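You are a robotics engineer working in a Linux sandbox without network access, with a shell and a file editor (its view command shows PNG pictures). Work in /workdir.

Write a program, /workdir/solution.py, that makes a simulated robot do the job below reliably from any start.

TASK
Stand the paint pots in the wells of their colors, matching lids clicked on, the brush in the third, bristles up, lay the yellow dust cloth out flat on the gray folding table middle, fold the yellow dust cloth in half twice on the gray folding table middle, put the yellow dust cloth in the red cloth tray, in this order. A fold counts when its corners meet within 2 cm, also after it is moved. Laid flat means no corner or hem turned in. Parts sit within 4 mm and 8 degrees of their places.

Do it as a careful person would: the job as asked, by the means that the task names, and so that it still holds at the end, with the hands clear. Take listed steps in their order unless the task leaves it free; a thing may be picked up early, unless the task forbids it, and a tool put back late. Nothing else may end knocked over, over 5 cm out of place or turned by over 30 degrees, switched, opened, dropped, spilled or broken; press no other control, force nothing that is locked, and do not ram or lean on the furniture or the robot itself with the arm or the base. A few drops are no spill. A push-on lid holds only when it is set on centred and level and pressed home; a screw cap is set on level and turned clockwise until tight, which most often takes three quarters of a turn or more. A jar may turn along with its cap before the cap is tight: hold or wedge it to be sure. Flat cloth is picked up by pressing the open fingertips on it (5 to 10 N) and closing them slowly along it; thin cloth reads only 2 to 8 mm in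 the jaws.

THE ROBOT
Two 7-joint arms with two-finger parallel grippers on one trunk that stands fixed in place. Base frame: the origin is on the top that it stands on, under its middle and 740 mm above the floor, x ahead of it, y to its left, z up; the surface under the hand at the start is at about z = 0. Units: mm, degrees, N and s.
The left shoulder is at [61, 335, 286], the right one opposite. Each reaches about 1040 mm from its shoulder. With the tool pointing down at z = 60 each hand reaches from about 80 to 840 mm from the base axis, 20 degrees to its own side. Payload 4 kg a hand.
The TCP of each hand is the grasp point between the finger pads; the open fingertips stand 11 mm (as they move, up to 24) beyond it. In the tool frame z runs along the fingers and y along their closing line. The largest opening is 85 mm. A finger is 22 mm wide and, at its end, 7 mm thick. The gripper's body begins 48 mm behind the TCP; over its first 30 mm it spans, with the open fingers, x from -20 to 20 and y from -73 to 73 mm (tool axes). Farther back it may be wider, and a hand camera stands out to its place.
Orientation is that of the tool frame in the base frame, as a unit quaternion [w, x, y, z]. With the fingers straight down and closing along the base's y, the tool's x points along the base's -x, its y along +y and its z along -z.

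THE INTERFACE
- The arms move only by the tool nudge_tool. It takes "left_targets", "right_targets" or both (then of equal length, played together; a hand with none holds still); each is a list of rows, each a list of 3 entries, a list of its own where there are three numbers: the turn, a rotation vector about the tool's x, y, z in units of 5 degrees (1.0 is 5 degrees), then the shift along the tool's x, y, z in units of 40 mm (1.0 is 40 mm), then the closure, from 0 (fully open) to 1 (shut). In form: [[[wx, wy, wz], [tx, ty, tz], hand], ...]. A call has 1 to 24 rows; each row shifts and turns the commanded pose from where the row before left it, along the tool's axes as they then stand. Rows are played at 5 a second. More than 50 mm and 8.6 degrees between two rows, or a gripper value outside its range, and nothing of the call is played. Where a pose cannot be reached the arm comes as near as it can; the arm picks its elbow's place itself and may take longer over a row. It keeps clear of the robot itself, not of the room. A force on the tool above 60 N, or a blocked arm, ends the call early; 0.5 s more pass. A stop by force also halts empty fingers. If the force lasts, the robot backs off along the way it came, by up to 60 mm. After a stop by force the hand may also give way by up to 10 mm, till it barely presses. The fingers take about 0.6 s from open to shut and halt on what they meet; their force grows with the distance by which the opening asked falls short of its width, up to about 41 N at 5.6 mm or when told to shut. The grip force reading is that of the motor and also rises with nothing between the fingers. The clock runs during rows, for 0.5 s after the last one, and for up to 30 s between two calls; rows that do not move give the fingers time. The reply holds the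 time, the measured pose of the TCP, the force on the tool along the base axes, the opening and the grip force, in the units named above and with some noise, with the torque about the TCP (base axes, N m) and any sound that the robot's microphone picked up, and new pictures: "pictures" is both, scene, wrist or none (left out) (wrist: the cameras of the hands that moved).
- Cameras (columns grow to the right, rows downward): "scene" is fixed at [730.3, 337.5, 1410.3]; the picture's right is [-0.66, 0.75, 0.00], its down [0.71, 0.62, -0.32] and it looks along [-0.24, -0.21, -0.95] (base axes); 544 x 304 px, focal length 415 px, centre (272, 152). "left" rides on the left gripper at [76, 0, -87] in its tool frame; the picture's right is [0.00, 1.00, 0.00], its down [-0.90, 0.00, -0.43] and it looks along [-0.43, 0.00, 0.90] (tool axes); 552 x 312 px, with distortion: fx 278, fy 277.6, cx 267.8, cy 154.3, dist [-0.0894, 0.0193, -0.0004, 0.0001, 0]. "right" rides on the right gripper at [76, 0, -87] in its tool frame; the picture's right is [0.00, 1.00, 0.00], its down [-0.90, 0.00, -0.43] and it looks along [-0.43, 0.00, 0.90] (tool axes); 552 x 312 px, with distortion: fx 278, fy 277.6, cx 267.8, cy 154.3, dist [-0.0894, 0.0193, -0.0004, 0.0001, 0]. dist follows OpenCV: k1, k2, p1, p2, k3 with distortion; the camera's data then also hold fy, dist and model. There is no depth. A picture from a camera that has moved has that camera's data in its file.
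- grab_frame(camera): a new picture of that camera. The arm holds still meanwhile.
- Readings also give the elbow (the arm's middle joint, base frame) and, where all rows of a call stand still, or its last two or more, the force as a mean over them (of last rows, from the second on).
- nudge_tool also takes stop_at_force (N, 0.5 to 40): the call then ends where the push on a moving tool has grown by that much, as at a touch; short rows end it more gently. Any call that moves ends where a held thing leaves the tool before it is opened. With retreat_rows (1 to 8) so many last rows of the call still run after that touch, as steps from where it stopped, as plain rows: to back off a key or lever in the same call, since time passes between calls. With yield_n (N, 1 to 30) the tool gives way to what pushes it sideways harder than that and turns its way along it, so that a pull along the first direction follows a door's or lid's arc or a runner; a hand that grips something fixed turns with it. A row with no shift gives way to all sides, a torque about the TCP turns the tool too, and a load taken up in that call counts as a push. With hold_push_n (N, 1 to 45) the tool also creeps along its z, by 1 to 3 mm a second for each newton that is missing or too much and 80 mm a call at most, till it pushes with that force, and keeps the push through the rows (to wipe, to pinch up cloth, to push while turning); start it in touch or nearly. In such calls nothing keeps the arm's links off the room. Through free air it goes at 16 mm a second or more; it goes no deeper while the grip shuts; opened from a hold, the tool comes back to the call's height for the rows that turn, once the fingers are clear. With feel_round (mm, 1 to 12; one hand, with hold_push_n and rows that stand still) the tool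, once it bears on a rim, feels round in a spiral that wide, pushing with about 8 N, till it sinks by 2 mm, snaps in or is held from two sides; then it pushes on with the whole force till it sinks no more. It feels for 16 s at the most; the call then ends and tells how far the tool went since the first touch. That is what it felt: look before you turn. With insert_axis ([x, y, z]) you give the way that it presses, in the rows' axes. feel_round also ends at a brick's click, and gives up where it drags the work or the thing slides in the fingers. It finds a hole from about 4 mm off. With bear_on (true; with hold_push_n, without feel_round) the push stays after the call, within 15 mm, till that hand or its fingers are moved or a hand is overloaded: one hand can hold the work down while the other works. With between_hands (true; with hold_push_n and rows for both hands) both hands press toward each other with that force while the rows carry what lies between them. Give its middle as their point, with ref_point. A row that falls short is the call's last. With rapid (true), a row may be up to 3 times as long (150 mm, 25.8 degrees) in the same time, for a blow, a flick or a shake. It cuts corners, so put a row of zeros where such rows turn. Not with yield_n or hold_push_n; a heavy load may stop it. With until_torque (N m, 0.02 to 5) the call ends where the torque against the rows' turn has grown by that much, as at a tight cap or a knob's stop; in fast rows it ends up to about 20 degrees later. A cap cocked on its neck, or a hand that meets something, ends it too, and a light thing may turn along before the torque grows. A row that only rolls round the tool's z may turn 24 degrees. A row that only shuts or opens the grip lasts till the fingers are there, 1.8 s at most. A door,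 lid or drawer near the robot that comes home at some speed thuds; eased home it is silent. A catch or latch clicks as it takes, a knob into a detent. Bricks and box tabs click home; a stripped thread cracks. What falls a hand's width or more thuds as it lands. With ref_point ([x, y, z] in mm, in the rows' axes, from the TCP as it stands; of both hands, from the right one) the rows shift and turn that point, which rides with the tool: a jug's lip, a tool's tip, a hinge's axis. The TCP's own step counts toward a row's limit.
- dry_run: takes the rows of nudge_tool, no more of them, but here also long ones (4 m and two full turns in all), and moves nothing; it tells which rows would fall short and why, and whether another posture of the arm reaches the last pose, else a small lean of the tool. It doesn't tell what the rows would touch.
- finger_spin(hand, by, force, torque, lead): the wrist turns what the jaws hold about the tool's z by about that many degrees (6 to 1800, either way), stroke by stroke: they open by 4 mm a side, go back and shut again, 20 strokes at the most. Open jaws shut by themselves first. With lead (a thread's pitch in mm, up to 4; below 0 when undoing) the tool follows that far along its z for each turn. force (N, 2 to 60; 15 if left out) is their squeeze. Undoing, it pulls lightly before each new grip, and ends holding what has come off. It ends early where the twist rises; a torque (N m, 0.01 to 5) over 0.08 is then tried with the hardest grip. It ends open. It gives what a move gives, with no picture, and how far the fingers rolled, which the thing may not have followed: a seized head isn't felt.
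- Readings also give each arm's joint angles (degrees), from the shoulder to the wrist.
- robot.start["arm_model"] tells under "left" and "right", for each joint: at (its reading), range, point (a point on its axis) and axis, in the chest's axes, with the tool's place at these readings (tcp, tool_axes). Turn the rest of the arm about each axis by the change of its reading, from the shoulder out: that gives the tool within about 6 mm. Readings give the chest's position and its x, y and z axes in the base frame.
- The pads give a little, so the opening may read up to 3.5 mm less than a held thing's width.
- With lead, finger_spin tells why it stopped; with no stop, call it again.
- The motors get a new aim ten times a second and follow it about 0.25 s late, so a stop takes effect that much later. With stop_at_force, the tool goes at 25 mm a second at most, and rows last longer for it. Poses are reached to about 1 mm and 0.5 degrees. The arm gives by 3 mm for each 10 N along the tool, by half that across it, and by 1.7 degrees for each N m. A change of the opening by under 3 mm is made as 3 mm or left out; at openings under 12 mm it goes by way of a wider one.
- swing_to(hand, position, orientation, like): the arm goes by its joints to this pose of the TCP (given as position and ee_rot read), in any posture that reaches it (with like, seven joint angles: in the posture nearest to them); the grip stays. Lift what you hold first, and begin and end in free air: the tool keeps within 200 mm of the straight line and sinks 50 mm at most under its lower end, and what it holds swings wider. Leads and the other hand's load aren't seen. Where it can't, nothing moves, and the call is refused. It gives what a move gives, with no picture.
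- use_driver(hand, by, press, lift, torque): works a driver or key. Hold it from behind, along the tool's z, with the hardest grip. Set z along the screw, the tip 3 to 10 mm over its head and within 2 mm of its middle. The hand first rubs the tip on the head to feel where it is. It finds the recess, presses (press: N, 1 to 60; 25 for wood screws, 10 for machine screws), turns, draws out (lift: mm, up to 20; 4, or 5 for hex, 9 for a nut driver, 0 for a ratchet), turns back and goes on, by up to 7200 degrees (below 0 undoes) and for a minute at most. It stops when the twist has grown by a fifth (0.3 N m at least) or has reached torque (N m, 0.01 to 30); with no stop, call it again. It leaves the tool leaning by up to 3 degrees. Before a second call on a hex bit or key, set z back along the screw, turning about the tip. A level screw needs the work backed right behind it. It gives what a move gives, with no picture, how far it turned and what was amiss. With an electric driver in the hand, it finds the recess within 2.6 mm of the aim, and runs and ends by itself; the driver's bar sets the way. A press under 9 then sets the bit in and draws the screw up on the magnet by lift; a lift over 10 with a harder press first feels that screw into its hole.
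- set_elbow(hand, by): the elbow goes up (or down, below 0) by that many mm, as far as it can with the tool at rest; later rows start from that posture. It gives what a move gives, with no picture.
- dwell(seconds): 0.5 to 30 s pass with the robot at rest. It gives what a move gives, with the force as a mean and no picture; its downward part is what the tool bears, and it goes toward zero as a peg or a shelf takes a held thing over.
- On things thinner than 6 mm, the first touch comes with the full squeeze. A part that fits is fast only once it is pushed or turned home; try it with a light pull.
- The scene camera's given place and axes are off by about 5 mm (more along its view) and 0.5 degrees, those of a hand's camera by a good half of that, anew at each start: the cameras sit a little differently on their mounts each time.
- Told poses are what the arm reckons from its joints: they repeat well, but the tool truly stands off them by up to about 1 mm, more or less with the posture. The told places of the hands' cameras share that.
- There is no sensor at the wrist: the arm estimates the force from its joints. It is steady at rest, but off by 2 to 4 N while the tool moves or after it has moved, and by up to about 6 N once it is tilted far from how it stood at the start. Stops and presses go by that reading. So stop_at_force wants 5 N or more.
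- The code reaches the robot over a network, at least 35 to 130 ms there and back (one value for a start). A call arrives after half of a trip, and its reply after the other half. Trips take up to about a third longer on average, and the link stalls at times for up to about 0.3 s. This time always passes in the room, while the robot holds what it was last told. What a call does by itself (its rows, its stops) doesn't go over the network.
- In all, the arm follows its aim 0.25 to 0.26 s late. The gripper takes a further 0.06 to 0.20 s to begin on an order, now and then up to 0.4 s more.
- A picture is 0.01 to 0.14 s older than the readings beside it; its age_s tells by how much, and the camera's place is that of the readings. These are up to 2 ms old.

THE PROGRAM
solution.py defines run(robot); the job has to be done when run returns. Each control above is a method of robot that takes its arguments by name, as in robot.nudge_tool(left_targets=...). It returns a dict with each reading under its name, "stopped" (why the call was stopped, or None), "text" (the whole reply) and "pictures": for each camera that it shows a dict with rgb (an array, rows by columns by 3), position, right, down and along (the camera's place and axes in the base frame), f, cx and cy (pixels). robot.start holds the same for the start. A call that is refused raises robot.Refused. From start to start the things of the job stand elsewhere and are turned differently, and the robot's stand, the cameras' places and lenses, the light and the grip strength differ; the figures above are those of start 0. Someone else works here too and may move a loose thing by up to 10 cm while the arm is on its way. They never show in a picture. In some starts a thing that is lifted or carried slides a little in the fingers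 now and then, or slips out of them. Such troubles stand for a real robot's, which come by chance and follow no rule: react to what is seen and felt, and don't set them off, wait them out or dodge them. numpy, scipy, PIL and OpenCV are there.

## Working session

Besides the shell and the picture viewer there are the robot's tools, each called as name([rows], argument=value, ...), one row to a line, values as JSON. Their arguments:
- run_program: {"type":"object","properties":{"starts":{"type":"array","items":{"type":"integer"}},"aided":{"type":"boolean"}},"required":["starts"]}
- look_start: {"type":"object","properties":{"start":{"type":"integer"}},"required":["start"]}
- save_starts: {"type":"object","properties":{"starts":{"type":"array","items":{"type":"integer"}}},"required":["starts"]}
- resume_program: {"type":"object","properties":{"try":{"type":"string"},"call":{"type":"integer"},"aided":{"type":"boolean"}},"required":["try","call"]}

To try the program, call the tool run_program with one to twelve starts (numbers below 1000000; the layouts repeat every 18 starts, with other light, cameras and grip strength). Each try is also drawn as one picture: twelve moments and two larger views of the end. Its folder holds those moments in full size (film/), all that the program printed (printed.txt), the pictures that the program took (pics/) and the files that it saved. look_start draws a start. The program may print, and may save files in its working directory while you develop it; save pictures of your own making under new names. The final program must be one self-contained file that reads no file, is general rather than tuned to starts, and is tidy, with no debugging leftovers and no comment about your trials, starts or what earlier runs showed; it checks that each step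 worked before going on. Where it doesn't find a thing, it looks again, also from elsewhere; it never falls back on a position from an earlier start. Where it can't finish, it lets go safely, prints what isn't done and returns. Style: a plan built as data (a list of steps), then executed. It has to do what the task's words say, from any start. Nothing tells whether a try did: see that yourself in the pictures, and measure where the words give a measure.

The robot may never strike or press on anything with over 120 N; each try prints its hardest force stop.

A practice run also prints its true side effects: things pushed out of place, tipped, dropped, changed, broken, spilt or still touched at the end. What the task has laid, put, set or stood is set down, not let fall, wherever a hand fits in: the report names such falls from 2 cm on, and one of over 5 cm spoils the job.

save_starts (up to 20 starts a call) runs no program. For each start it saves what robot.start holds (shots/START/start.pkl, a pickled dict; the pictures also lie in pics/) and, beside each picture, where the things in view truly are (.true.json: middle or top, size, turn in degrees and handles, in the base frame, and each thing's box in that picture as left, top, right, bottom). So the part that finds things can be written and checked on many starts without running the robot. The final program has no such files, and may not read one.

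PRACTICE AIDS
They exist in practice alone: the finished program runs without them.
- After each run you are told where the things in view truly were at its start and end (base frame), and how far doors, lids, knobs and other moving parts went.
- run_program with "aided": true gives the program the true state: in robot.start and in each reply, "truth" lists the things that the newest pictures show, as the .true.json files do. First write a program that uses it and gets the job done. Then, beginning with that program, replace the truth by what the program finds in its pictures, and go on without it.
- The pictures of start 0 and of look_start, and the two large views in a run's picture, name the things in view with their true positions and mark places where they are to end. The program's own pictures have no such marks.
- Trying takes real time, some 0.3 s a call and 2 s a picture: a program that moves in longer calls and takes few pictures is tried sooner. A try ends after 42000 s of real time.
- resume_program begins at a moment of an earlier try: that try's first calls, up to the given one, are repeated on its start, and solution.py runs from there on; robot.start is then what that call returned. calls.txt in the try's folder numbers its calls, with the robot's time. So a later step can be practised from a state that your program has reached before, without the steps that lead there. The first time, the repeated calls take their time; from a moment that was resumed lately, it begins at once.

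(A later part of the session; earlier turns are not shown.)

run_program(starts=[300,301,302,303,304,305,306,307,308,309])

```text
start 300: the program ran to its end; ended at 3541 s after 1744 calls; force stops 0; side effects: none; picture: runs/034_start300/film.png
truly, at the start (base frame, mm): cream paint pot middle [631.0, 234.0, 25.0], turned -31.0 degrees; green paint pot middle [548.0, 400.0, 25.0], turned 113.0 degrees; stubby touch-up brush middle [502.0, 121.0, 46.0], turned -142.0 degrees; cream pot lid middle [675.0, 363.0, 7.0], turned 12.0 degrees; green pot lid middle [458.0, 334.0, 7.0], turned 153.0 degrees; yellow dust cloth middle [278.0, 47.0, 18.0], its own corners [[327.0, 94.0, 1.0], [197.0, 115.0, 1.0], [180.0, -45.0, 2.0], [403.0, -5.0, 1.0]], 34% lying open; gray folding table middle top [250.0, 100.0, 0.0], turned 180.0 degrees; red cloth tray inside top [587.0, -51.0, 4.0], turned -162.0 degrees; red cloth tray middle [587.0, -51.0, 15.0], turned -162.0 degrees; pot holder middle [650.0, 134.0, 11.0], turned 180.0 degrees
truly, at the end (base frame, mm): cream pot lid middle [712.0, 126.0, 54.0], turned 9.0 degrees; green pot lid middle [647.0, 125.0, 54.0], turned 153.0 degrees; yellow dust cloth middle [344.0, 163.0, 13.0], its own corners [[256.0, 69.0, 6.0], [308.0, 299.0, 14.0], [332.0, 52.0, 13.0], [333.0, 122.0, 28.0]], 29% lying open; gray folding table middle top [250.0, 100.0, 0.0], turned 180.0 degrees; red cloth tray inside top [587.0, -51.0, 4.0], turned -162.0 degrees; shop rag middle [523.0, -552.0, 143.0], its own corners [[420.0, -485.0, 143.0], [426.0, -623.0, 143.0], [623.0, -615.0, 143.0], [617.0, -478.0, 145.0]], 100% lying open; glue gun trigger middle [317.0, -644.0, 162.0], slid to -0.0 (shut 0.0, open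 12.0); hot glue gun middle [334.0, -674.0, 162.0], turned 90.0 degrees; glue gun cord middle [464.0, -754.0, 161.0]; red cloth tray middle [587.0, -51.0, 15.0], turned -162.0 degrees
truly, parts that move: glue gun trigger slides from 0 (shut) to 12 (open) mm: -0 at the start, -0 to -0 on the way, -0 at the end
fold the cloth in half again: the second fold is not true
fold the cloth in half again: the second fold is not true
put the cloth in the tray: the cloth does not lie folded in the tray
put the cloth in the tray: the fingers did not take all four layers
fold the cloth in half again: the second fold is not true
lay the cloth out flat: the cloth does not come to lie flat
not done: lay the cloth out flat; fold the cloth in half; press the crease; fold the cloth in half again; put the cloth in the tray

start 301: the program ran to its end; ended at 486 s after 275 calls; force stops 0; side effects: none; picture: runs/034_start301/film.png
truly, at the start (base frame, mm): cream paint pot middle [728.0, 247.0, 25.0], turned 1.0 degrees; green paint pot middle [496.0, 302.0, 25.0], turned 179.0 degrees; stubby touch-up brush middle [500.0, 68.0, 46.0], turned -161.0 degrees; cream pot lid middle [622.0, 193.0, 7.0], turned 5.0 degrees; green pot lid middle [481.0, 141.0, 7.0], turned 95.0 degrees; yellow dust cloth middle [178.0, 42.0, 18.0], its own corners [[233.0, 102.0, 1.0], [106.0, 147.0, 1.0], [87.0, -17.0, 2.0], [304.0, -47.0, 1.0]], 35% lying open; gray folding table middle top [250.0, 50.0, 0.0], turned -180.0 degrees; red cloth tray inside top [561.0, -166.0, 4.0], turned 172.0 degrees; red cloth tray middle [561.0, -166.0, 15.0], turned 172.0 degrees; pot holder middle [650.0, 84.0, 11.0], turned -180.0 degrees
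truly, at the end (base frame, mm): cream paint pot middle [711.0, 76.0, 30.0], turned -7.0 degrees; green paint pot middle [645.0, 75.0, 30.0], turned -176.0 degrees; stubby touch-up brush middle [585.0, 75.0, 51.0], turned -160.0 degrees; cream pot lid middle [711.0, 76.0, 54.0], turned 4.0 degrees; green pot lid middle [645.0, 75.0, 54.0], turned 120.0 degrees; yellow dust cloth middle [578.0, -162.0, 8.0], its own corners [[529.0, -77.0, 5.0], [536.0, -79.0, 11.0], [522.0, -81.0, 9.0], [523.0, -84.0, 7.0]], 26% lying open; gray folding table middle top [250.0, 50.0, 0.0], turned -180.0 degrees; red cloth tray inside top [561.0, -166.0, 4.0], turned 172.0 degrees; red cloth tray middle [561.0, -166.0, 15.0], turned 172.0 degrees; shop rag middle [524.0, -602.0, 143.0], its own corners [[421.0, -535.0, 143.0], [427.0, -673.0, 143.0], [623.0, -665.0, 143.0], [617.0, -528.0, 145.0]], 100% lying open; pot holder middle [650.0, 84.0, 11.0], turned 180.0 degrees; hot glue gun middle [334.0, -724.0, 162.0], turned 90.0 degrees
all done

start 302: the program ran to its end; ended at 2223 s after 1113 calls; force stops 0; side effects: none; picture: runs/034_start302/film.png
truly, at the start (base frame, mm): cream paint pot middle [520.0, 325.0, 25.0], turned 148.0 degrees; green paint pot middle [612.0, 319.0, 25.0], turned 138.0 degrees; stubby touch-up brush middle [430.0, 184.0, 46.0], turned -152.0 degrees; cream pot lid middle [524.0, 227.0, 7.0], turned -108.0 degrees; green pot lid middle [449.0, 115.0, 7.0], turned -173.0 degrees; yellow dust cloth middle [222.0, 102.0, 22.0], its own corners [[286.0, 145.0, 1.0], [184.0, 219.0, 14.0], [129.0, 52.0, 12.0], [291.0, -36.0, 1.0]], 29% lying open; gray folding table middle top [200.0, 100.0, 0.0], turned 180.0 degrees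; red cloth tray inside top [529.0, -94.0, 4.0], turned 144.0 degrees; red cloth tray middle [529.0, -94.0, 15.0], turned 144.0 degrees; pot holder middle [600.0, 134.0, 11.0], turned 180.0 degrees
truly, at the end (base frame, mm): cream paint pot middle [663.0, 124.0, 30.0], turned 149.0 degrees; green paint pot middle [597.0, 124.0, 30.0], turned 139.0 degrees; stubby touch-up brush middle [537.0, 124.0, 51.0], turned -145.0 degrees; cream pot lid middle [663.0, 124.0, 54.0], turned -65.0 degrees; green pot lid middle [597.0, 124.0, 54.0], turned -144.0 degrees; yellow dust cloth middle [539.0, -98.0, 8.0], its own corners [[538.0, -2.0, 13.0], [541.0, -7.0, 6.0], [534.0, 1.0, 5.0], [532.0, 2.0, 10.0]], 27% lying open; gray folding table middle top [200.0, 100.0, 0.0], turned 180.0 degrees; red cloth tray inside top [529.0, -94.0, 4.0], turned 144.0 degrees; red cloth tray middle [529.0, -94.0, 15.0], turned 144.0 degrees; shop rag middle [473.0, -552.0, 143.0], its own corners [[370.0, -485.0, 143.0], [376.0, -623.0, 143.0], [573.0, -615.0, 143.0], [567.0, -478.0, 145.0]], 100% lying open; pot holder middle [601.0, 133.0, 11.0], turned -180.0 degrees; glue gun trigger middle [267.0, -644.0, 162.0], slid to -0.0 (shut 0.0, open 12.0); hot glue gun middle [284.0, -674.0, 162.0], turned 90.0 degrees; glue gun cord middle [414.0, -754.0, 161.0]
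truly, parts that move: glue gun trigger slides from 0 (shut) to 12 (open) mm: -0 at the start, -0 to -0 on the way, -0 at the end
fold the cloth in half again: the second fold is not true
press the crease: the first fold is not true
fold the cloth in half again: the second fold is not true
all done

start 303: the program ran to its end; ended at 752 s after 382 calls; force stops 0; side effects: none; picture: runs/034_start303/film.png
truly, at the start (base frame, mm): cream paint pot middle [265.0, 386.0, 25.0], turned -178.0 degrees; green paint pot middle [432.0, 110.0, 25.0], turned 92.0 degrees; stubby touch-up brush middle [453.0, 203.0, 46.0], turned -151.0 degrees; cream pot lid middle [550.0, 287.0, 7.0], turned 173.0 degrees; green pot lid middle [470.0, 501.0, 7.0], turned -127.0 degrees; yellow dust cloth middle [174.0, 125.0, 24.0], its own corners [[189.0, 202.0, 1.0], [76.0, 198.0, 15.0], [125.0, 39.0, 14.0], [312.0, 70.0, 1.0]], 29% lying open; gray folding table middle top [200.0, 150.0, 0.0], turned 180.0 degrees; red cloth tray inside top [489.0, -58.0, 4.0], turned -167.0 degrees; red cloth tray middle [489.0, -58.0, 15.0], turned -167.0 degrees; pot holder middle [600.0, 184.0, 11.0], turned 180.0 degrees
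truly, at the end (base frame, mm): cream paint pot middle [662.0, 175.0, 30.0], turned 168.0 degrees; green paint pot middle [595.0, 175.0, 30.0], turned 94.0 degrees; stubby touch-up brush middle [535.0, 174.0, 51.0], turned -147.0 degrees; cream pot lid middle [662.0, 175.0, 54.0], turned -151.0 degrees; green pot lid middle [595.0, 175.0, 54.0], turned -135.0 degrees; yellow dust cloth middle [497.0, -54.0, 8.0], its own corners [[558.0, 22.0, 5.0], [557.0, 20.0, 9.0], [553.0, 25.0, 8.0], [551.0, 27.0, 6.0]], 26% lying open; red cloth tray inside top [489.0, -58.0, 4.0], turned -167.0 degrees; red cloth tray middle [489.0, -58.0, 15.0], turned -167.0 degrees; shop rag middle [473.0, -502.0, 143.0], its own corners [[370.0, -435.0, 143.0], [376.0, -573.0, 143.0], [573.0, -565.0, 143.0], [567.0, -428.0, 145.0]], 100% lying open; pot holder middle [601.0, 184.0, 11.0], turned 180.0 degrees; glue gun trigger middle [267.0, -594.0, 162.0], slid to -0.0 (shut 0.0, open 12.0); hot glue gun middle [284.0, -624.0, 162.0], turned 90.0 degrees; glue gun cord middle [414.0, -704.0, 161.0]; glue gun plug middle [530.0, -740.0, 190.0], turned -90.0 degrees
truly, parts that move: glue gun trigger slides from 0 (shut) to 12 (open) mm: -0 at the start, -0 to -0 on the way, -0 at the end
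all done

start 304: the program ran to its end; ended at 3448 s after 1585 calls; force stops 0; side effects: touch cloth is still touched; picture: runs/034_start304/film.png
truly, at the start (base frame, mm): cream paint pot middle [508.0, 444.0, 25.0], turned -137.0 degrees; green paint pot middle [653.0, 360.0, 25.0], turned -140.0 degrees; stubby touch-up brush middle [448.0, 133.0, 46.0], turned -179.0 degrees; cream pot lid middle [628.0, 248.0, 7.0], turned -55.0 degrees; green pot lid middle [432.0, 301.0, 7.0], turned -27.0 degrees; yellow dust cloth middle [199.0, 114.0, 21.0], its own corners [[241.0, 183.0, 1.0], [92.0, 144.0, 1.0], [144.0, 35.0, 2.0], [263.0, 131.0, 10.0]], 30% lying open; gray folding table middle top [200.0, 100.0, 0.0], turned 180.0 degrees; red cloth tray inside top [479.0, -101.0, 4.0], turned 164.0 degrees; red cloth tray middle [479.0, -101.0, 15.0], turned 164.0 degrees; pot holder middle [600.0, 134.0, 11.0], turned 180.0 degrees
truly, at the end (base frame, mm): stubby touch-up brush middle [535.0, 125.0, 51.0], turned 179.0 degrees; cream pot lid middle [661.0, 125.0, 54.0], turned -61.0 degrees; green pot lid middle [597.0, 127.0, 54.0], turned -23.0 degrees; yellow dust cloth middle [233.0, 26.0, 2.0], its own corners [[443.0, 88.0, 1.0], [212.0, 235.0, 10.0], [32.0, -35.0, 14.0], [248.0, -184.0, 1.0]], 98% lying open; gray folding table middle top [200.0, 100.0, 0.0], turned 180.0 degrees; red cloth tray inside top [498.0, -98.0, 4.0], turned 162.0 degrees; shop rag middle [473.0, -552.0, 143.0], its own corners [[370.0, -485.0, 143.0], [376.0, -623.0, 143.0], [573.0, -615.0, 143.0], [567.0, -478.0, 145.0]], 100% lying open; glue gun trigger middle [267.0, -644.0, 162.0], slid to -0.0 (shut 0.0, open 12.0); red cloth tray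 middle [498.0, -98.0, 15.0], turned 162.0 degrees; hot glue gun middle [284.0, -674.0, 162.0], turned 90.0 degrees; glue gun cord middle [414.0, -754.0, 161.0]
truly, parts that move: glue gun trigger slides from 0 (shut) to 12 (open) mm: -0 at the start, -0 to -0 on the way, -0 at the end
fold the cloth in half again: the second fold is not true
lay the cloth out flat: the cloth does not come to lie flat
fold the cloth in half again: the second fold is not true
put the cloth in the tray: the cloth does not lie folded in the tray
lay the cloth out flat: the cloth does not come to lie flat
not done: lay the cloth out flat; fold the cloth in half; press the crease; fold the cloth in half again; put the cloth in the tray

start 305: the program ran to its end; ended at 653 s after 367 calls; force stops 0; side effects: none; picture: runs/034_start305/film.png
truly, at the start (base frame, mm): cream paint pot middle [489.0, 180.0, 25.0], turned -178.0 degrees; green paint pot middle [454.0, 442.0, 25.0], turned 85.0 degrees; stubby touch-up brush middle [502.0, 97.0, 46.0], turned 153.0 degrees; cream pot lid middle [602.0, 351.0, 7.0], turned 41.0 degrees; green pot lid middle [513.0, 289.0, 7.0], turned 9.0 degrees; yellow dust cloth middle [216.0, 63.0, 19.0], its own corners [[274.0, 103.0, 1.0], [154.0, 156.0, 1.0], [104.0, 18.0, 3.0], [307.0, -66.0, 1.0]], 34% lying open; gray folding table middle top [250.0, 100.0, 0.0], turned 180.0 degrees; red cloth tray inside top [537.0, -74.0, 4.0], turned 155.0 degrees; red cloth tray middle [537.0, -74.0, 15.0], turned 155.0 degrees; pot holder middle [650.0, 134.0, 11.0], turned 180.0 degrees
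truly, at the end (base frame, mm): cream paint pot middle [713.0, 126.0, 30.0], turned -170.0 degrees; green paint pot middle [647.0, 125.0, 30.0], turned 85.0 degrees; stubby touch-up brush middle [586.0, 125.0, 51.0], turned 152.0 degrees; cream pot lid middle [713.0, 126.0, 54.0], turned 39.0 degrees; green pot lid middle [647.0, 125.0, 54.0], turned 15.0 degrees; yellow dust cloth middle [556.0, -70.0, 9.0], its own corners [[540.0, 27.0, 5.0], [528.0, 19.0, 10.0], [528.0, 22.0, 9.0], [532.0, 27.0, 9.0]], 26% lying open; gray folding table middle top [250.0, 100.0, 0.0], turned 180.0 degrees; red cloth tray inside top [538.0, -74.0, 4.0], turned 155.0 degrees; red cloth tray middle [538.0, -74.0, 15.0], turned 155.0 degrees; shop rag middle [523.0, -552.0, 143.0], its own corners [[420.0, -485.0, 143.0], [426.0, -623.0, 143.0], [623.0, -615.0, 143.0], [617.0, -478.0, 145.0]], 100% lying open; pot holder middle [652.0, 133.0, 11.0], turned 180.0 degrees; glue gun trigger middle [317.0, -644.0, 162.0], slid to -0.0 (shut 0.0, open 12.0); hot glue gun middle [334.0, -674.0, 162.0], turned 90.0 degrees; glue gun cord middle [464.0, -754.0, 161.0]
truly, parts that move: glue gun trigger slides from 0 (shut) to 12 (open) mm: -0 at the start, -0 to -0 on the way, -0 at the end
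all done

start 306: the program ran to its end; ended at 2114 s after 1030 calls; force stops 0; side effects: none; picture: runs/034_start306/film.png
truly, at the start (base frame, mm): cream paint pot middle [584.0, 293.0, 25.0], turned 178.0 degrees; green paint pot middle [469.0, 229.0, 25.0], turned 10.0 degrees; stubby touch-up brush middle [456.0, 111.0, 46.0], turned -176.0 degrees; cream pot lid middle [551.0, 454.0, 7.0], turned -146.0 degrees; green pot lid middle [432.0, 329.0, 7.0], turned -97.0 degrees; yellow dust cloth middle [228.0, 26.0, 18.0], its own corners [[260.0, 78.0, 1.0], [122.0, 89.0, 7.0], [182.0, -81.0, 1.0], [369.0, -51.0, 1.0]], 33% lying open; gray folding table middle top [200.0, 100.0, 0.0], turned 180.0 degrees; red cloth tray inside top [512.0, -107.0, 4.0], turned -164.0 degrees; red cloth tray middle [512.0, -107.0, 15.0], turned -164.0 degrees; pot holder middle [600.0, 134.0, 11.0], turned 180.0 degrees
truly, at the end (base frame, mm): cream paint pot middle [662.0, 125.0, 30.0], turned 167.0 degrees; green paint pot middle [595.0, 126.0, 30.0], turned 9.0 degrees; stubby touch-up brush middle [536.0, 127.0, 51.0], turned -177.0 degrees; cream pot lid middle [662.0, 125.0, 54.0], turned -144.0 degrees; green pot lid middle [595.0, 126.0, 54.0], turned -97.0 degrees; yellow dust cloth middle [517.0, -107.0, 9.0], its own corners [[572.0, -25.0, 12.0], [574.0, -29.0, 12.0], [579.0, -36.0, 13.0], [568.0, -35.0, 24.0]], 26% lying open; gray folding table middle top [200.0, 100.0, 0.0], turned 180.0 degrees; red cloth tray inside top [512.0, -109.0, 4.0], turned -164.0 degrees; red cloth tray middle [512.0, -109.0, 15.0], turned -164.0 degrees; shop rag middle [473.0, -552.0, 143.0], its own corners [[370.0, -485.0, 143.0], [376.0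, -623.0, 143.0], [573.0, -615.0, 143.0], [567.0, -478.0, 145.0]], 100% lying open; pot holder middle [600.0, 134.0, 11.0], turned 180.0 degrees; glue gun trigger middle [267.0, -644.0, 162.0], slid to -0.0 (shut 0.0, open 12.0); hot glue gun middle [284.0, -674.0, 162.0], turned 90.0 degrees
truly, parts that move: glue gun trigger slides from 0 (shut) to 12 (open) mm: -0 at the start, -0 to -0 on the way, -0 at the end
fold the cloth in half again: the second fold is not true
fold the cloth in half again: the second fold is not true
all done

start 307: the program ran to its end; ended at 1270 s after 623 calls; force stops 0; side effects: none; picture: runs/034_start307/film.png
truly, at the start (base frame, mm): cream paint pot middle [561.0, 241.0, 25.0], turned -164.0 degrees; green paint pot middle [575.0, 332.0, 25.0], turned 8.0 degrees; stubby touch-up brush middle [436.0, 114.0, 46.0], turned 163.0 degrees; cream pot lid middle [421.0, 229.0, 7.0], turned 91.0 degrees; green pot lid middle [471.0, 317.0, 7.0], turned 130.0 degrees; yellow dust cloth middle [276.0, 95.0, 21.0], its own corners [[304.0, 162.0, 1.0], [173.0, 184.0, 11.0], [199.0, -11.0, 3.0], [414.0, 54.0, 1.0]], 32% lying open; gray folding table middle top [200.0, 100.0, 0.0], turned 180.0 degrees; red cloth tray inside top [490.0, -77.0, 4.0], turned 152.0 degrees; red cloth tray middle [490.0, -77.0, 15.0], turned 152.0 degrees; pot holder middle [600.0, 134.0, 11.0], turned 180.0 degrees
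truly, at the end (base frame, mm): cream paint pot middle [661.0, 126.0, 30.0], turned -169.0 degrees; green paint pot middle [597.0, 124.0, 30.0], turned 9.0 degrees; stubby touch-up brush middle [536.0, 125.0, 51.0], turned 164.0 degrees; cream pot lid middle [661.0, 126.0, 54.0], turned 93.0 degrees; green pot lid middle [597.0, 124.0, 54.0], turned 133.0 degrees; yellow dust cloth middle [507.0, -72.0, 9.0], its own corners [[482.0, 25.0, 9.0], [482.0, 24.0, 7.0], [491.0, 23.0, 5.0], [490.0, 21.0, 11.0]], 26% lying open; gray folding table middle top [200.0, 100.0, 0.0], turned 180.0 degrees; red cloth tray inside top [492.0, -79.0, 4.0], turned 153.0 degrees; red cloth tray middle [492.0, -79.0, 15.0], turned 153.0 degrees; shop rag middle [473.0, -552.0, 143.0], its own corners [[370.0, -485.0, 143.0], [376.0, -623.0, 143.0], [573.0, -615.0, 143.0], [567.0, -478.0, 145.0]], 100% lying open; pot holder middle [600.0, 134.0, 11.0], turned 180.0 degrees; glue gun trigger middle [267.0, -644.0, 162.0], slid to -0.0 (shut 0.0, open 12.0); hot glue gun middle [284.0, -674.0, 162.0], turned 90.0 degrees
truly, parts that move: glue gun trigger slides from 0 (shut) to 12 (open) mm: -0 at the start, -0 to -0 on the way, -0 at the end
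fold the cloth in half again: the second fold is not true
fold the cloth in half again: the second fold is not true
all done

start 308: the program ran to its end; ended at 3723 s after 1709 calls; force stops 0; side effects: none; picture: runs/034_start308/film.png
truly, at the start (base frame, mm): cream paint pot middle [397.0, 222.0, 25.0], turned -90.0 degrees; green paint pot middle [470.0, 255.0, 25.0], turned -31.0 degrees; stubby touch-up brush middle [395.0, 141.0, 46.0], turned -159.0 degrees; cream pot lid middle [440.0, 340.0, 7.0], turned 50.0 degrees; green pot lid middle [337.0, 314.0, 7.0], turned 76.0 degrees; yellow dust cloth middle [203.0, 98.0, 17.0], its own corners [[250.0, 155.0, 1.0], [116.0, 188.0, 1.0], [115.0, 32.0, 1.0], [340.0, 14.0, 15.0]], 36% lying open; gray folding table middle top [150.0, 100.0, 0.0], turned 180.0 degrees; red cloth tray inside top [497.0, -89.0, 4.0], turned -153.0 degrees; red cloth tray middle [497.0, -89.0, 15.0], turned -153.0 degrees; pot holder middle [550.0, 134.0, 11.0], turned 180.0 degrees
truly, at the end (base frame, mm): green paint pot middle [547.0, 125.0, 30.0], turned -34.0 degrees; stubby touch-up brush middle [485.0, 126.0, 51.0], turned -159.0 degrees; cream pot lid middle [611.0, 126.0, 54.0], turned 49.0 degrees; green pot lid middle [547.0, 125.0, 54.0], turned 80.0 degrees; yellow dust cloth middle [241.0, 163.0, 3.0], its own corners [[276.0, 358.0, 1.0], [67.0, 214.0, 1.0], [215.0, -52.0, 1.0], [429.0, 102.0, 14.0]], 88% lying open; gray folding table middle top [150.0, 100.0, 0.0], turned 180.0 degrees; red cloth tray inside top [497.0, -89.0, 4.0], turned -153.0 degrees; shop rag middle [423.0, -552.0, 143.0], its own corners [[320.0, -485.0, 143.0], [326.0, -623.0, 143.0], [523.0,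 -615.0, 143.0], [517.0, -478.0, 145.0]], 100% lying open; glue gun trigger middle [217.0, -644.0, 162.0], slid to -0.0 (shut 0.0, open 12.0); red cloth tray middle [497.0, -89.0, 15.0], turned -153.0 degrees; hot glue gun middle [234.0, -674.0, 162.0], turned 90.0 degrees
truly, parts that move: glue gun trigger slides from 0 (shut) to 12 (open) mm: -0 at the start, -0 to -0 on the way, -0 at the end
fold the cloth in half again: the second fold is not true
fold the cloth in half again: the second fold is not true
fold the cloth in half again: the second fold is not true
fold the cloth in half again: the second fold is not true
fold the cloth in half again: the second fold is not true
lay the cloth out flat: the cloth does not come to lie flat
not done: lay the cloth out flat; fold the cloth in half; press the crease; fold the cloth in half again; put the cloth in the tray

start 309: the program ran to its end; ended at 1354 s after 676 calls; force stops 0; side effects: none; picture: runs/034_start309/film.png
truly, at the start (base frame, mm): cream paint pot middle [507.0, 161.0, 25.0], turned -177.0 degrees; green paint pot middle [485.0, 370.0, 25.0], turned 168.0 degrees; stubby touch-up brush middle [471.0, 43.0, 46.0], turned 165.0 degrees; cream pot lid middle [535.0, 293.0, 7.0], turned 157.0 degrees; green pot lid middle [651.0, 368.0, 7.0], turned 125.0 degrees; yellow dust cloth middle [299.0, -15.0, 22.0], its own corners [[340.0, 35.0, 1.0], [207.0, 53.0, 1.0], [223.0, -98.0, 2.0], [419.0, -72.0, 36.0]], 32% lying open; red cloth tray inside top [528.0, -96.0, 4.0], turned 177.0 degrees; red cloth tray middle [528.0, -96.0, 15.0], turned 177.0 degrees; pot holder middle [650.0, 84.0, 11.0], turned 180.0 degrees
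truly, at the end (base frame, mm): cream paint pot middle [711.0, 75.0, 30.0], turned 174.0 degrees; stubby touch-up brush middle [586.0, 76.0, 51.0], turned 170.0 degrees; cream pot lid middle [711.0, 75.0, 54.0], turned 162.0 degrees; green pot lid middle [646.0, 75.0, 54.0], turned 122.0 degrees; yellow dust cloth middle [534.0, -96.0, 9.0], its own corners [[611.0, -36.0, 11.0], [610.0, -37.0, 8.0], [614.0, -43.0, 7.0], [610.0, -33.0, 15.0]], 26% lying open; gray folding table middle top [250.0, 50.0, 0.0], turned 180.0 degrees; red cloth tray inside top [528.0, -96.0, 4.0], turned 177.0 degrees; red cloth tray middle [528.0, -96.0, 15.0], turned 177.0 degrees; shop rag middle [523.0, -602.0, 143.0], its own corners [[420.0, -535.0, 143.0], [426.0, -673.0, 143.0], [623.0, -665.0, 143.0], [617.0, -528.0, 145.0]], 100% lying open; pot holder middle [651.0, 83.0, 11.0], turned -180.0 degrees; hot glue gun middle [334.0, -724.0, 162.0], turned 90.0 degrees
fold the cloth in half again: the second fold is not true
fold the cloth in half again: the second fold is not true
all done
```

```bash
cd /workdir; ls runs | tail -12; for s in 300 301 302 303 304 305 306 307 308 309; do echo "== $s"; cat runs/034_start$s/printed.txt | tail -20; done
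```

```text
033_start196
033_start204
034_start300
034_start301
034_start302
034_start303
034_start304
034_start305
034_start306
034_start307
034_start308
034_start309
== 300
fold the cloth in half again: the second fold is not true
fold the cloth in half again: the second fold is not true
put the cloth in the tray: the cloth does not lie folded in the tray
put the cloth in the tray: the fingers did not take all four layers
fold the cloth in half again: the second fold is not true
lay the cloth out flat: the cloth does not come to lie flat
not done: lay the cloth out flat; fold the cloth in half; press the crease; fold the cloth in half again; put the cloth in the tray
== 301
all done
== 302
fold the cloth in half again: the second fold is not true
press the crease: the first fold is not true
fold the cloth in half again: the second fold is not true
all done
== 303
all done
== 304
fold the cloth in half again: the second fold is not true
lay the cloth out flat: the cloth does not come to lie flat
fold the cloth in half again: the second fold is not true
put the cloth in the tray: the cloth does not lie folded in the tray
lay the cloth out flat: the cloth does not come to lie flat
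not done: lay the cloth out flat; fold the cloth in half; press the crease; fold the cloth in half again; put the cloth in the tray
== 305
all done
== 306
fold the cloth in half again: the second fold is not true
fold the cloth in half again: the second fold is not true
all done
== 307
fold the cloth in half again: the second fold is not true
fold the cloth in half again: the second fold is not true
all done
== 308
fold the cloth in half again: the second fold is not true
fold the cloth in half again: the second fold is not true
fold the cloth in half again: the second fold is not true
fold the cloth in half again: the second fold is not true
fold the cloth in half again: the second fold is not true
lay the cloth out flat: the cloth does not come to lie flat
not done: lay the cloth out flat; fold the cloth in half; press the crease; fold the cloth in half again; put the cloth in the tray
== 309
fold the cloth in half again: the second fold is not true
fold the cloth in half again: the second fold is not true
all done
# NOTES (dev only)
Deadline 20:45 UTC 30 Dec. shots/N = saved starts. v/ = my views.
```

```bash
cd /workdir; for s in 300 301 302 303 304 305 306 307 308 309; do ls -l --time-style=full-iso runs/034_start$s/printed.txt runs/034_start$s/calls.txt | awk '{print $7, $9}' | tr '\n' ' '; ls runs/034_start$s/pics | wc -l; done; ls runs/034_start300; ls -l --time-style=full-iso runs/034_start300/pics | sed -n '2,4p;$p'; head -5 runs/034_start300/calls.txt | cut -c1-300; wc -l src/*.py; cat src/i_main.py
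```

```text
00:00:00.000000000 runs/034_start300/calls.txt 19:31:20.252909153 runs/034_start300/printed.txt 350
00:00:00.000000000 runs/034_start301/calls.txt 14:38:56.997697001 runs/034_start301/printed.txt 100
00:00:00.000000000 runs/034_start302/calls.txt 17:20:39.021261294 runs/034_start302/printed.txt 218
00:00:00.000000000 runs/034_start303/calls.txt 14:53:31.029657749 runs/034_start303/printed.txt 126
00:00:00.000000000 runs/034_start304/calls.txt 19:28:22.272917146 runs/034_start304/printed.txt 282
00:00:00.000000000 runs/034_start305/calls.txt 14:51:07.869664179 runs/034_start305/printed.txt 108
00:00:00.000000000 runs/034_start306/calls.txt 17:09:59.101290032 runs/034_start306/printed.txt 212
00:00:00.000000000 runs/034_start307/calls.txt 15:51:19.749501973 runs/034_start307/printed.txt 152
00:00:00.000000000 runs/034_start308/calls.txt 19:36:56.228894065 runs/034_start308/printed.txt 322
00:00:00.000000000 runs/034_start309/calls.txt 16:00:58.925475963 runs/034_start309/printed.txt 162
calls.txt
film
film.png
pics
printed.txt
solution.py
-rw-r--r-- 1 agent agent    270 1970-01-01 00:00:00.000000000 +0000 000_left.json
-rw-r--r-- 1 agent agent 199379 1970-01-01 00:00:00.000000000 +0000 000_left.png
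-rw-r--r-- 1 agent agent    268 1970-01-01 00:00:00.000000000 +0000 000_right.json
-rw-r--r-- 1 agent agent 201830 1970-01-01 00:00:00.000000000 +0000 980_left.png
1 5.5 s nudge_tool
2 7.5 s nudge_tool
3 8.3 s nudge_tool
4 8.4 s grab_frame
5 10.8 s nudge_tool
   280 src/a_core.py
   387 src/b_plan.py
   184 src/c_sight.py
   320 src/d_things.py
    58 src/dev.py
    83 src/dev2.py
   453 src/e_parts.py
   184 src/f_sheet.py
   463 src/g_cloth.py
   394 src/h_work.py
    63 src/i_main.py
    94 src/x1.py
   126 src/x10.py
    83 src/x11.py
     9 src/x12.py
     4 src/x13.py
    38 src/x14.py
    42 src/x15.py
    77 src/x2.py
   127 src/x3.py
    85 src/x4.py
   135 src/x5.py
   183 src/x6.py
    17 src/x7.py
     5 src/x8.py
   127 src/x9.py
  4021 total


# ---------------------------------------------------------------- the job


@dataclasses.dataclass
class Step:
    """A step of the job. Where it fails, the job goes back to the step that is named; with none, it ends there."""
    words: str
    action: object
    back_to: str = None


def make_plan(scene):
    parts, cloth = PartHandler(scene), ClothWork(scene)
    flat = "lay the cloth out flat"
    return [Step("find the things", scene.survey, "find the things"),
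            *[Step(words, functools.partial(parts.fit_in, name)) for words, name in (
                ("stand the cream pot in its well", "cream pot"), ("stand the green pot in its well", "green pot"),
                ("click the cream lid on", "cream lid"), ("click the green lid on", "green lid"),
                ("stand the brush in the third well", "brush"))],
            Step(flat, cloth.lay_flat, flat),
            Step("fold the cloth in half", cloth.fold_once, flat),
            Step("press the crease", cloth.press_crease, flat),
            Step("fold the cloth in half again", cloth.fold_again, flat),
            Step("put the cloth in the tray", cloth.stow, flat)]


def clear_away(body):
    """Lowers whatever the hands still hold, lets go and takes them up out of the way."""
    holding = [hand for hand in body.hands if hand.aim[6] < 5 and hand.opening > 0.8]
    with contextlib.suppress(Trouble, body.robot.Refused):
        if holding:
            height = min(tip_of(hand.aim)[2] for hand in holding)
            body.play(Path(*holding).up(min(-1, 20 - height), speed=25), stop_at_force=8)
    for hand in body.hands:
        with contextlib.suppress(Trouble, body.robot.Refused):
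            if hand.aim[6] < 40 or tip_of(hand.aim)[2] < SAFE_HEIGHT:
                body.play(Path(hand).grip(max(44, hand.aim[6]), 3).up(max(1, SAFE_HEIGHT - tip_of(hand.aim)[2])))


def execute(plan, body, repeats=40):
    """Goes through the plan; gives the steps that are not done."""
    index = 0
    while index < len(plan):
        step = plan[index]
        try:
            step.action()
            index += 1
        except (Trouble, body.robot.Refused) as trouble:
            print(f"{step.words}: {trouble}")
            clear_away(body)
            if not step.back_to or not repeats or body.fatigue > 1:
                break
            index, repeats = [other.words for other in plan].index(step.back_to), repeats - 1
    return plan[index:]


def run(robot):
    body = Body(robot)
    undone = execute(make_plan(Scene(body)), body)
    clear_away(body)
    print("not done: " + "; ".join(step.words for step in undone) if undone else "all done")
```

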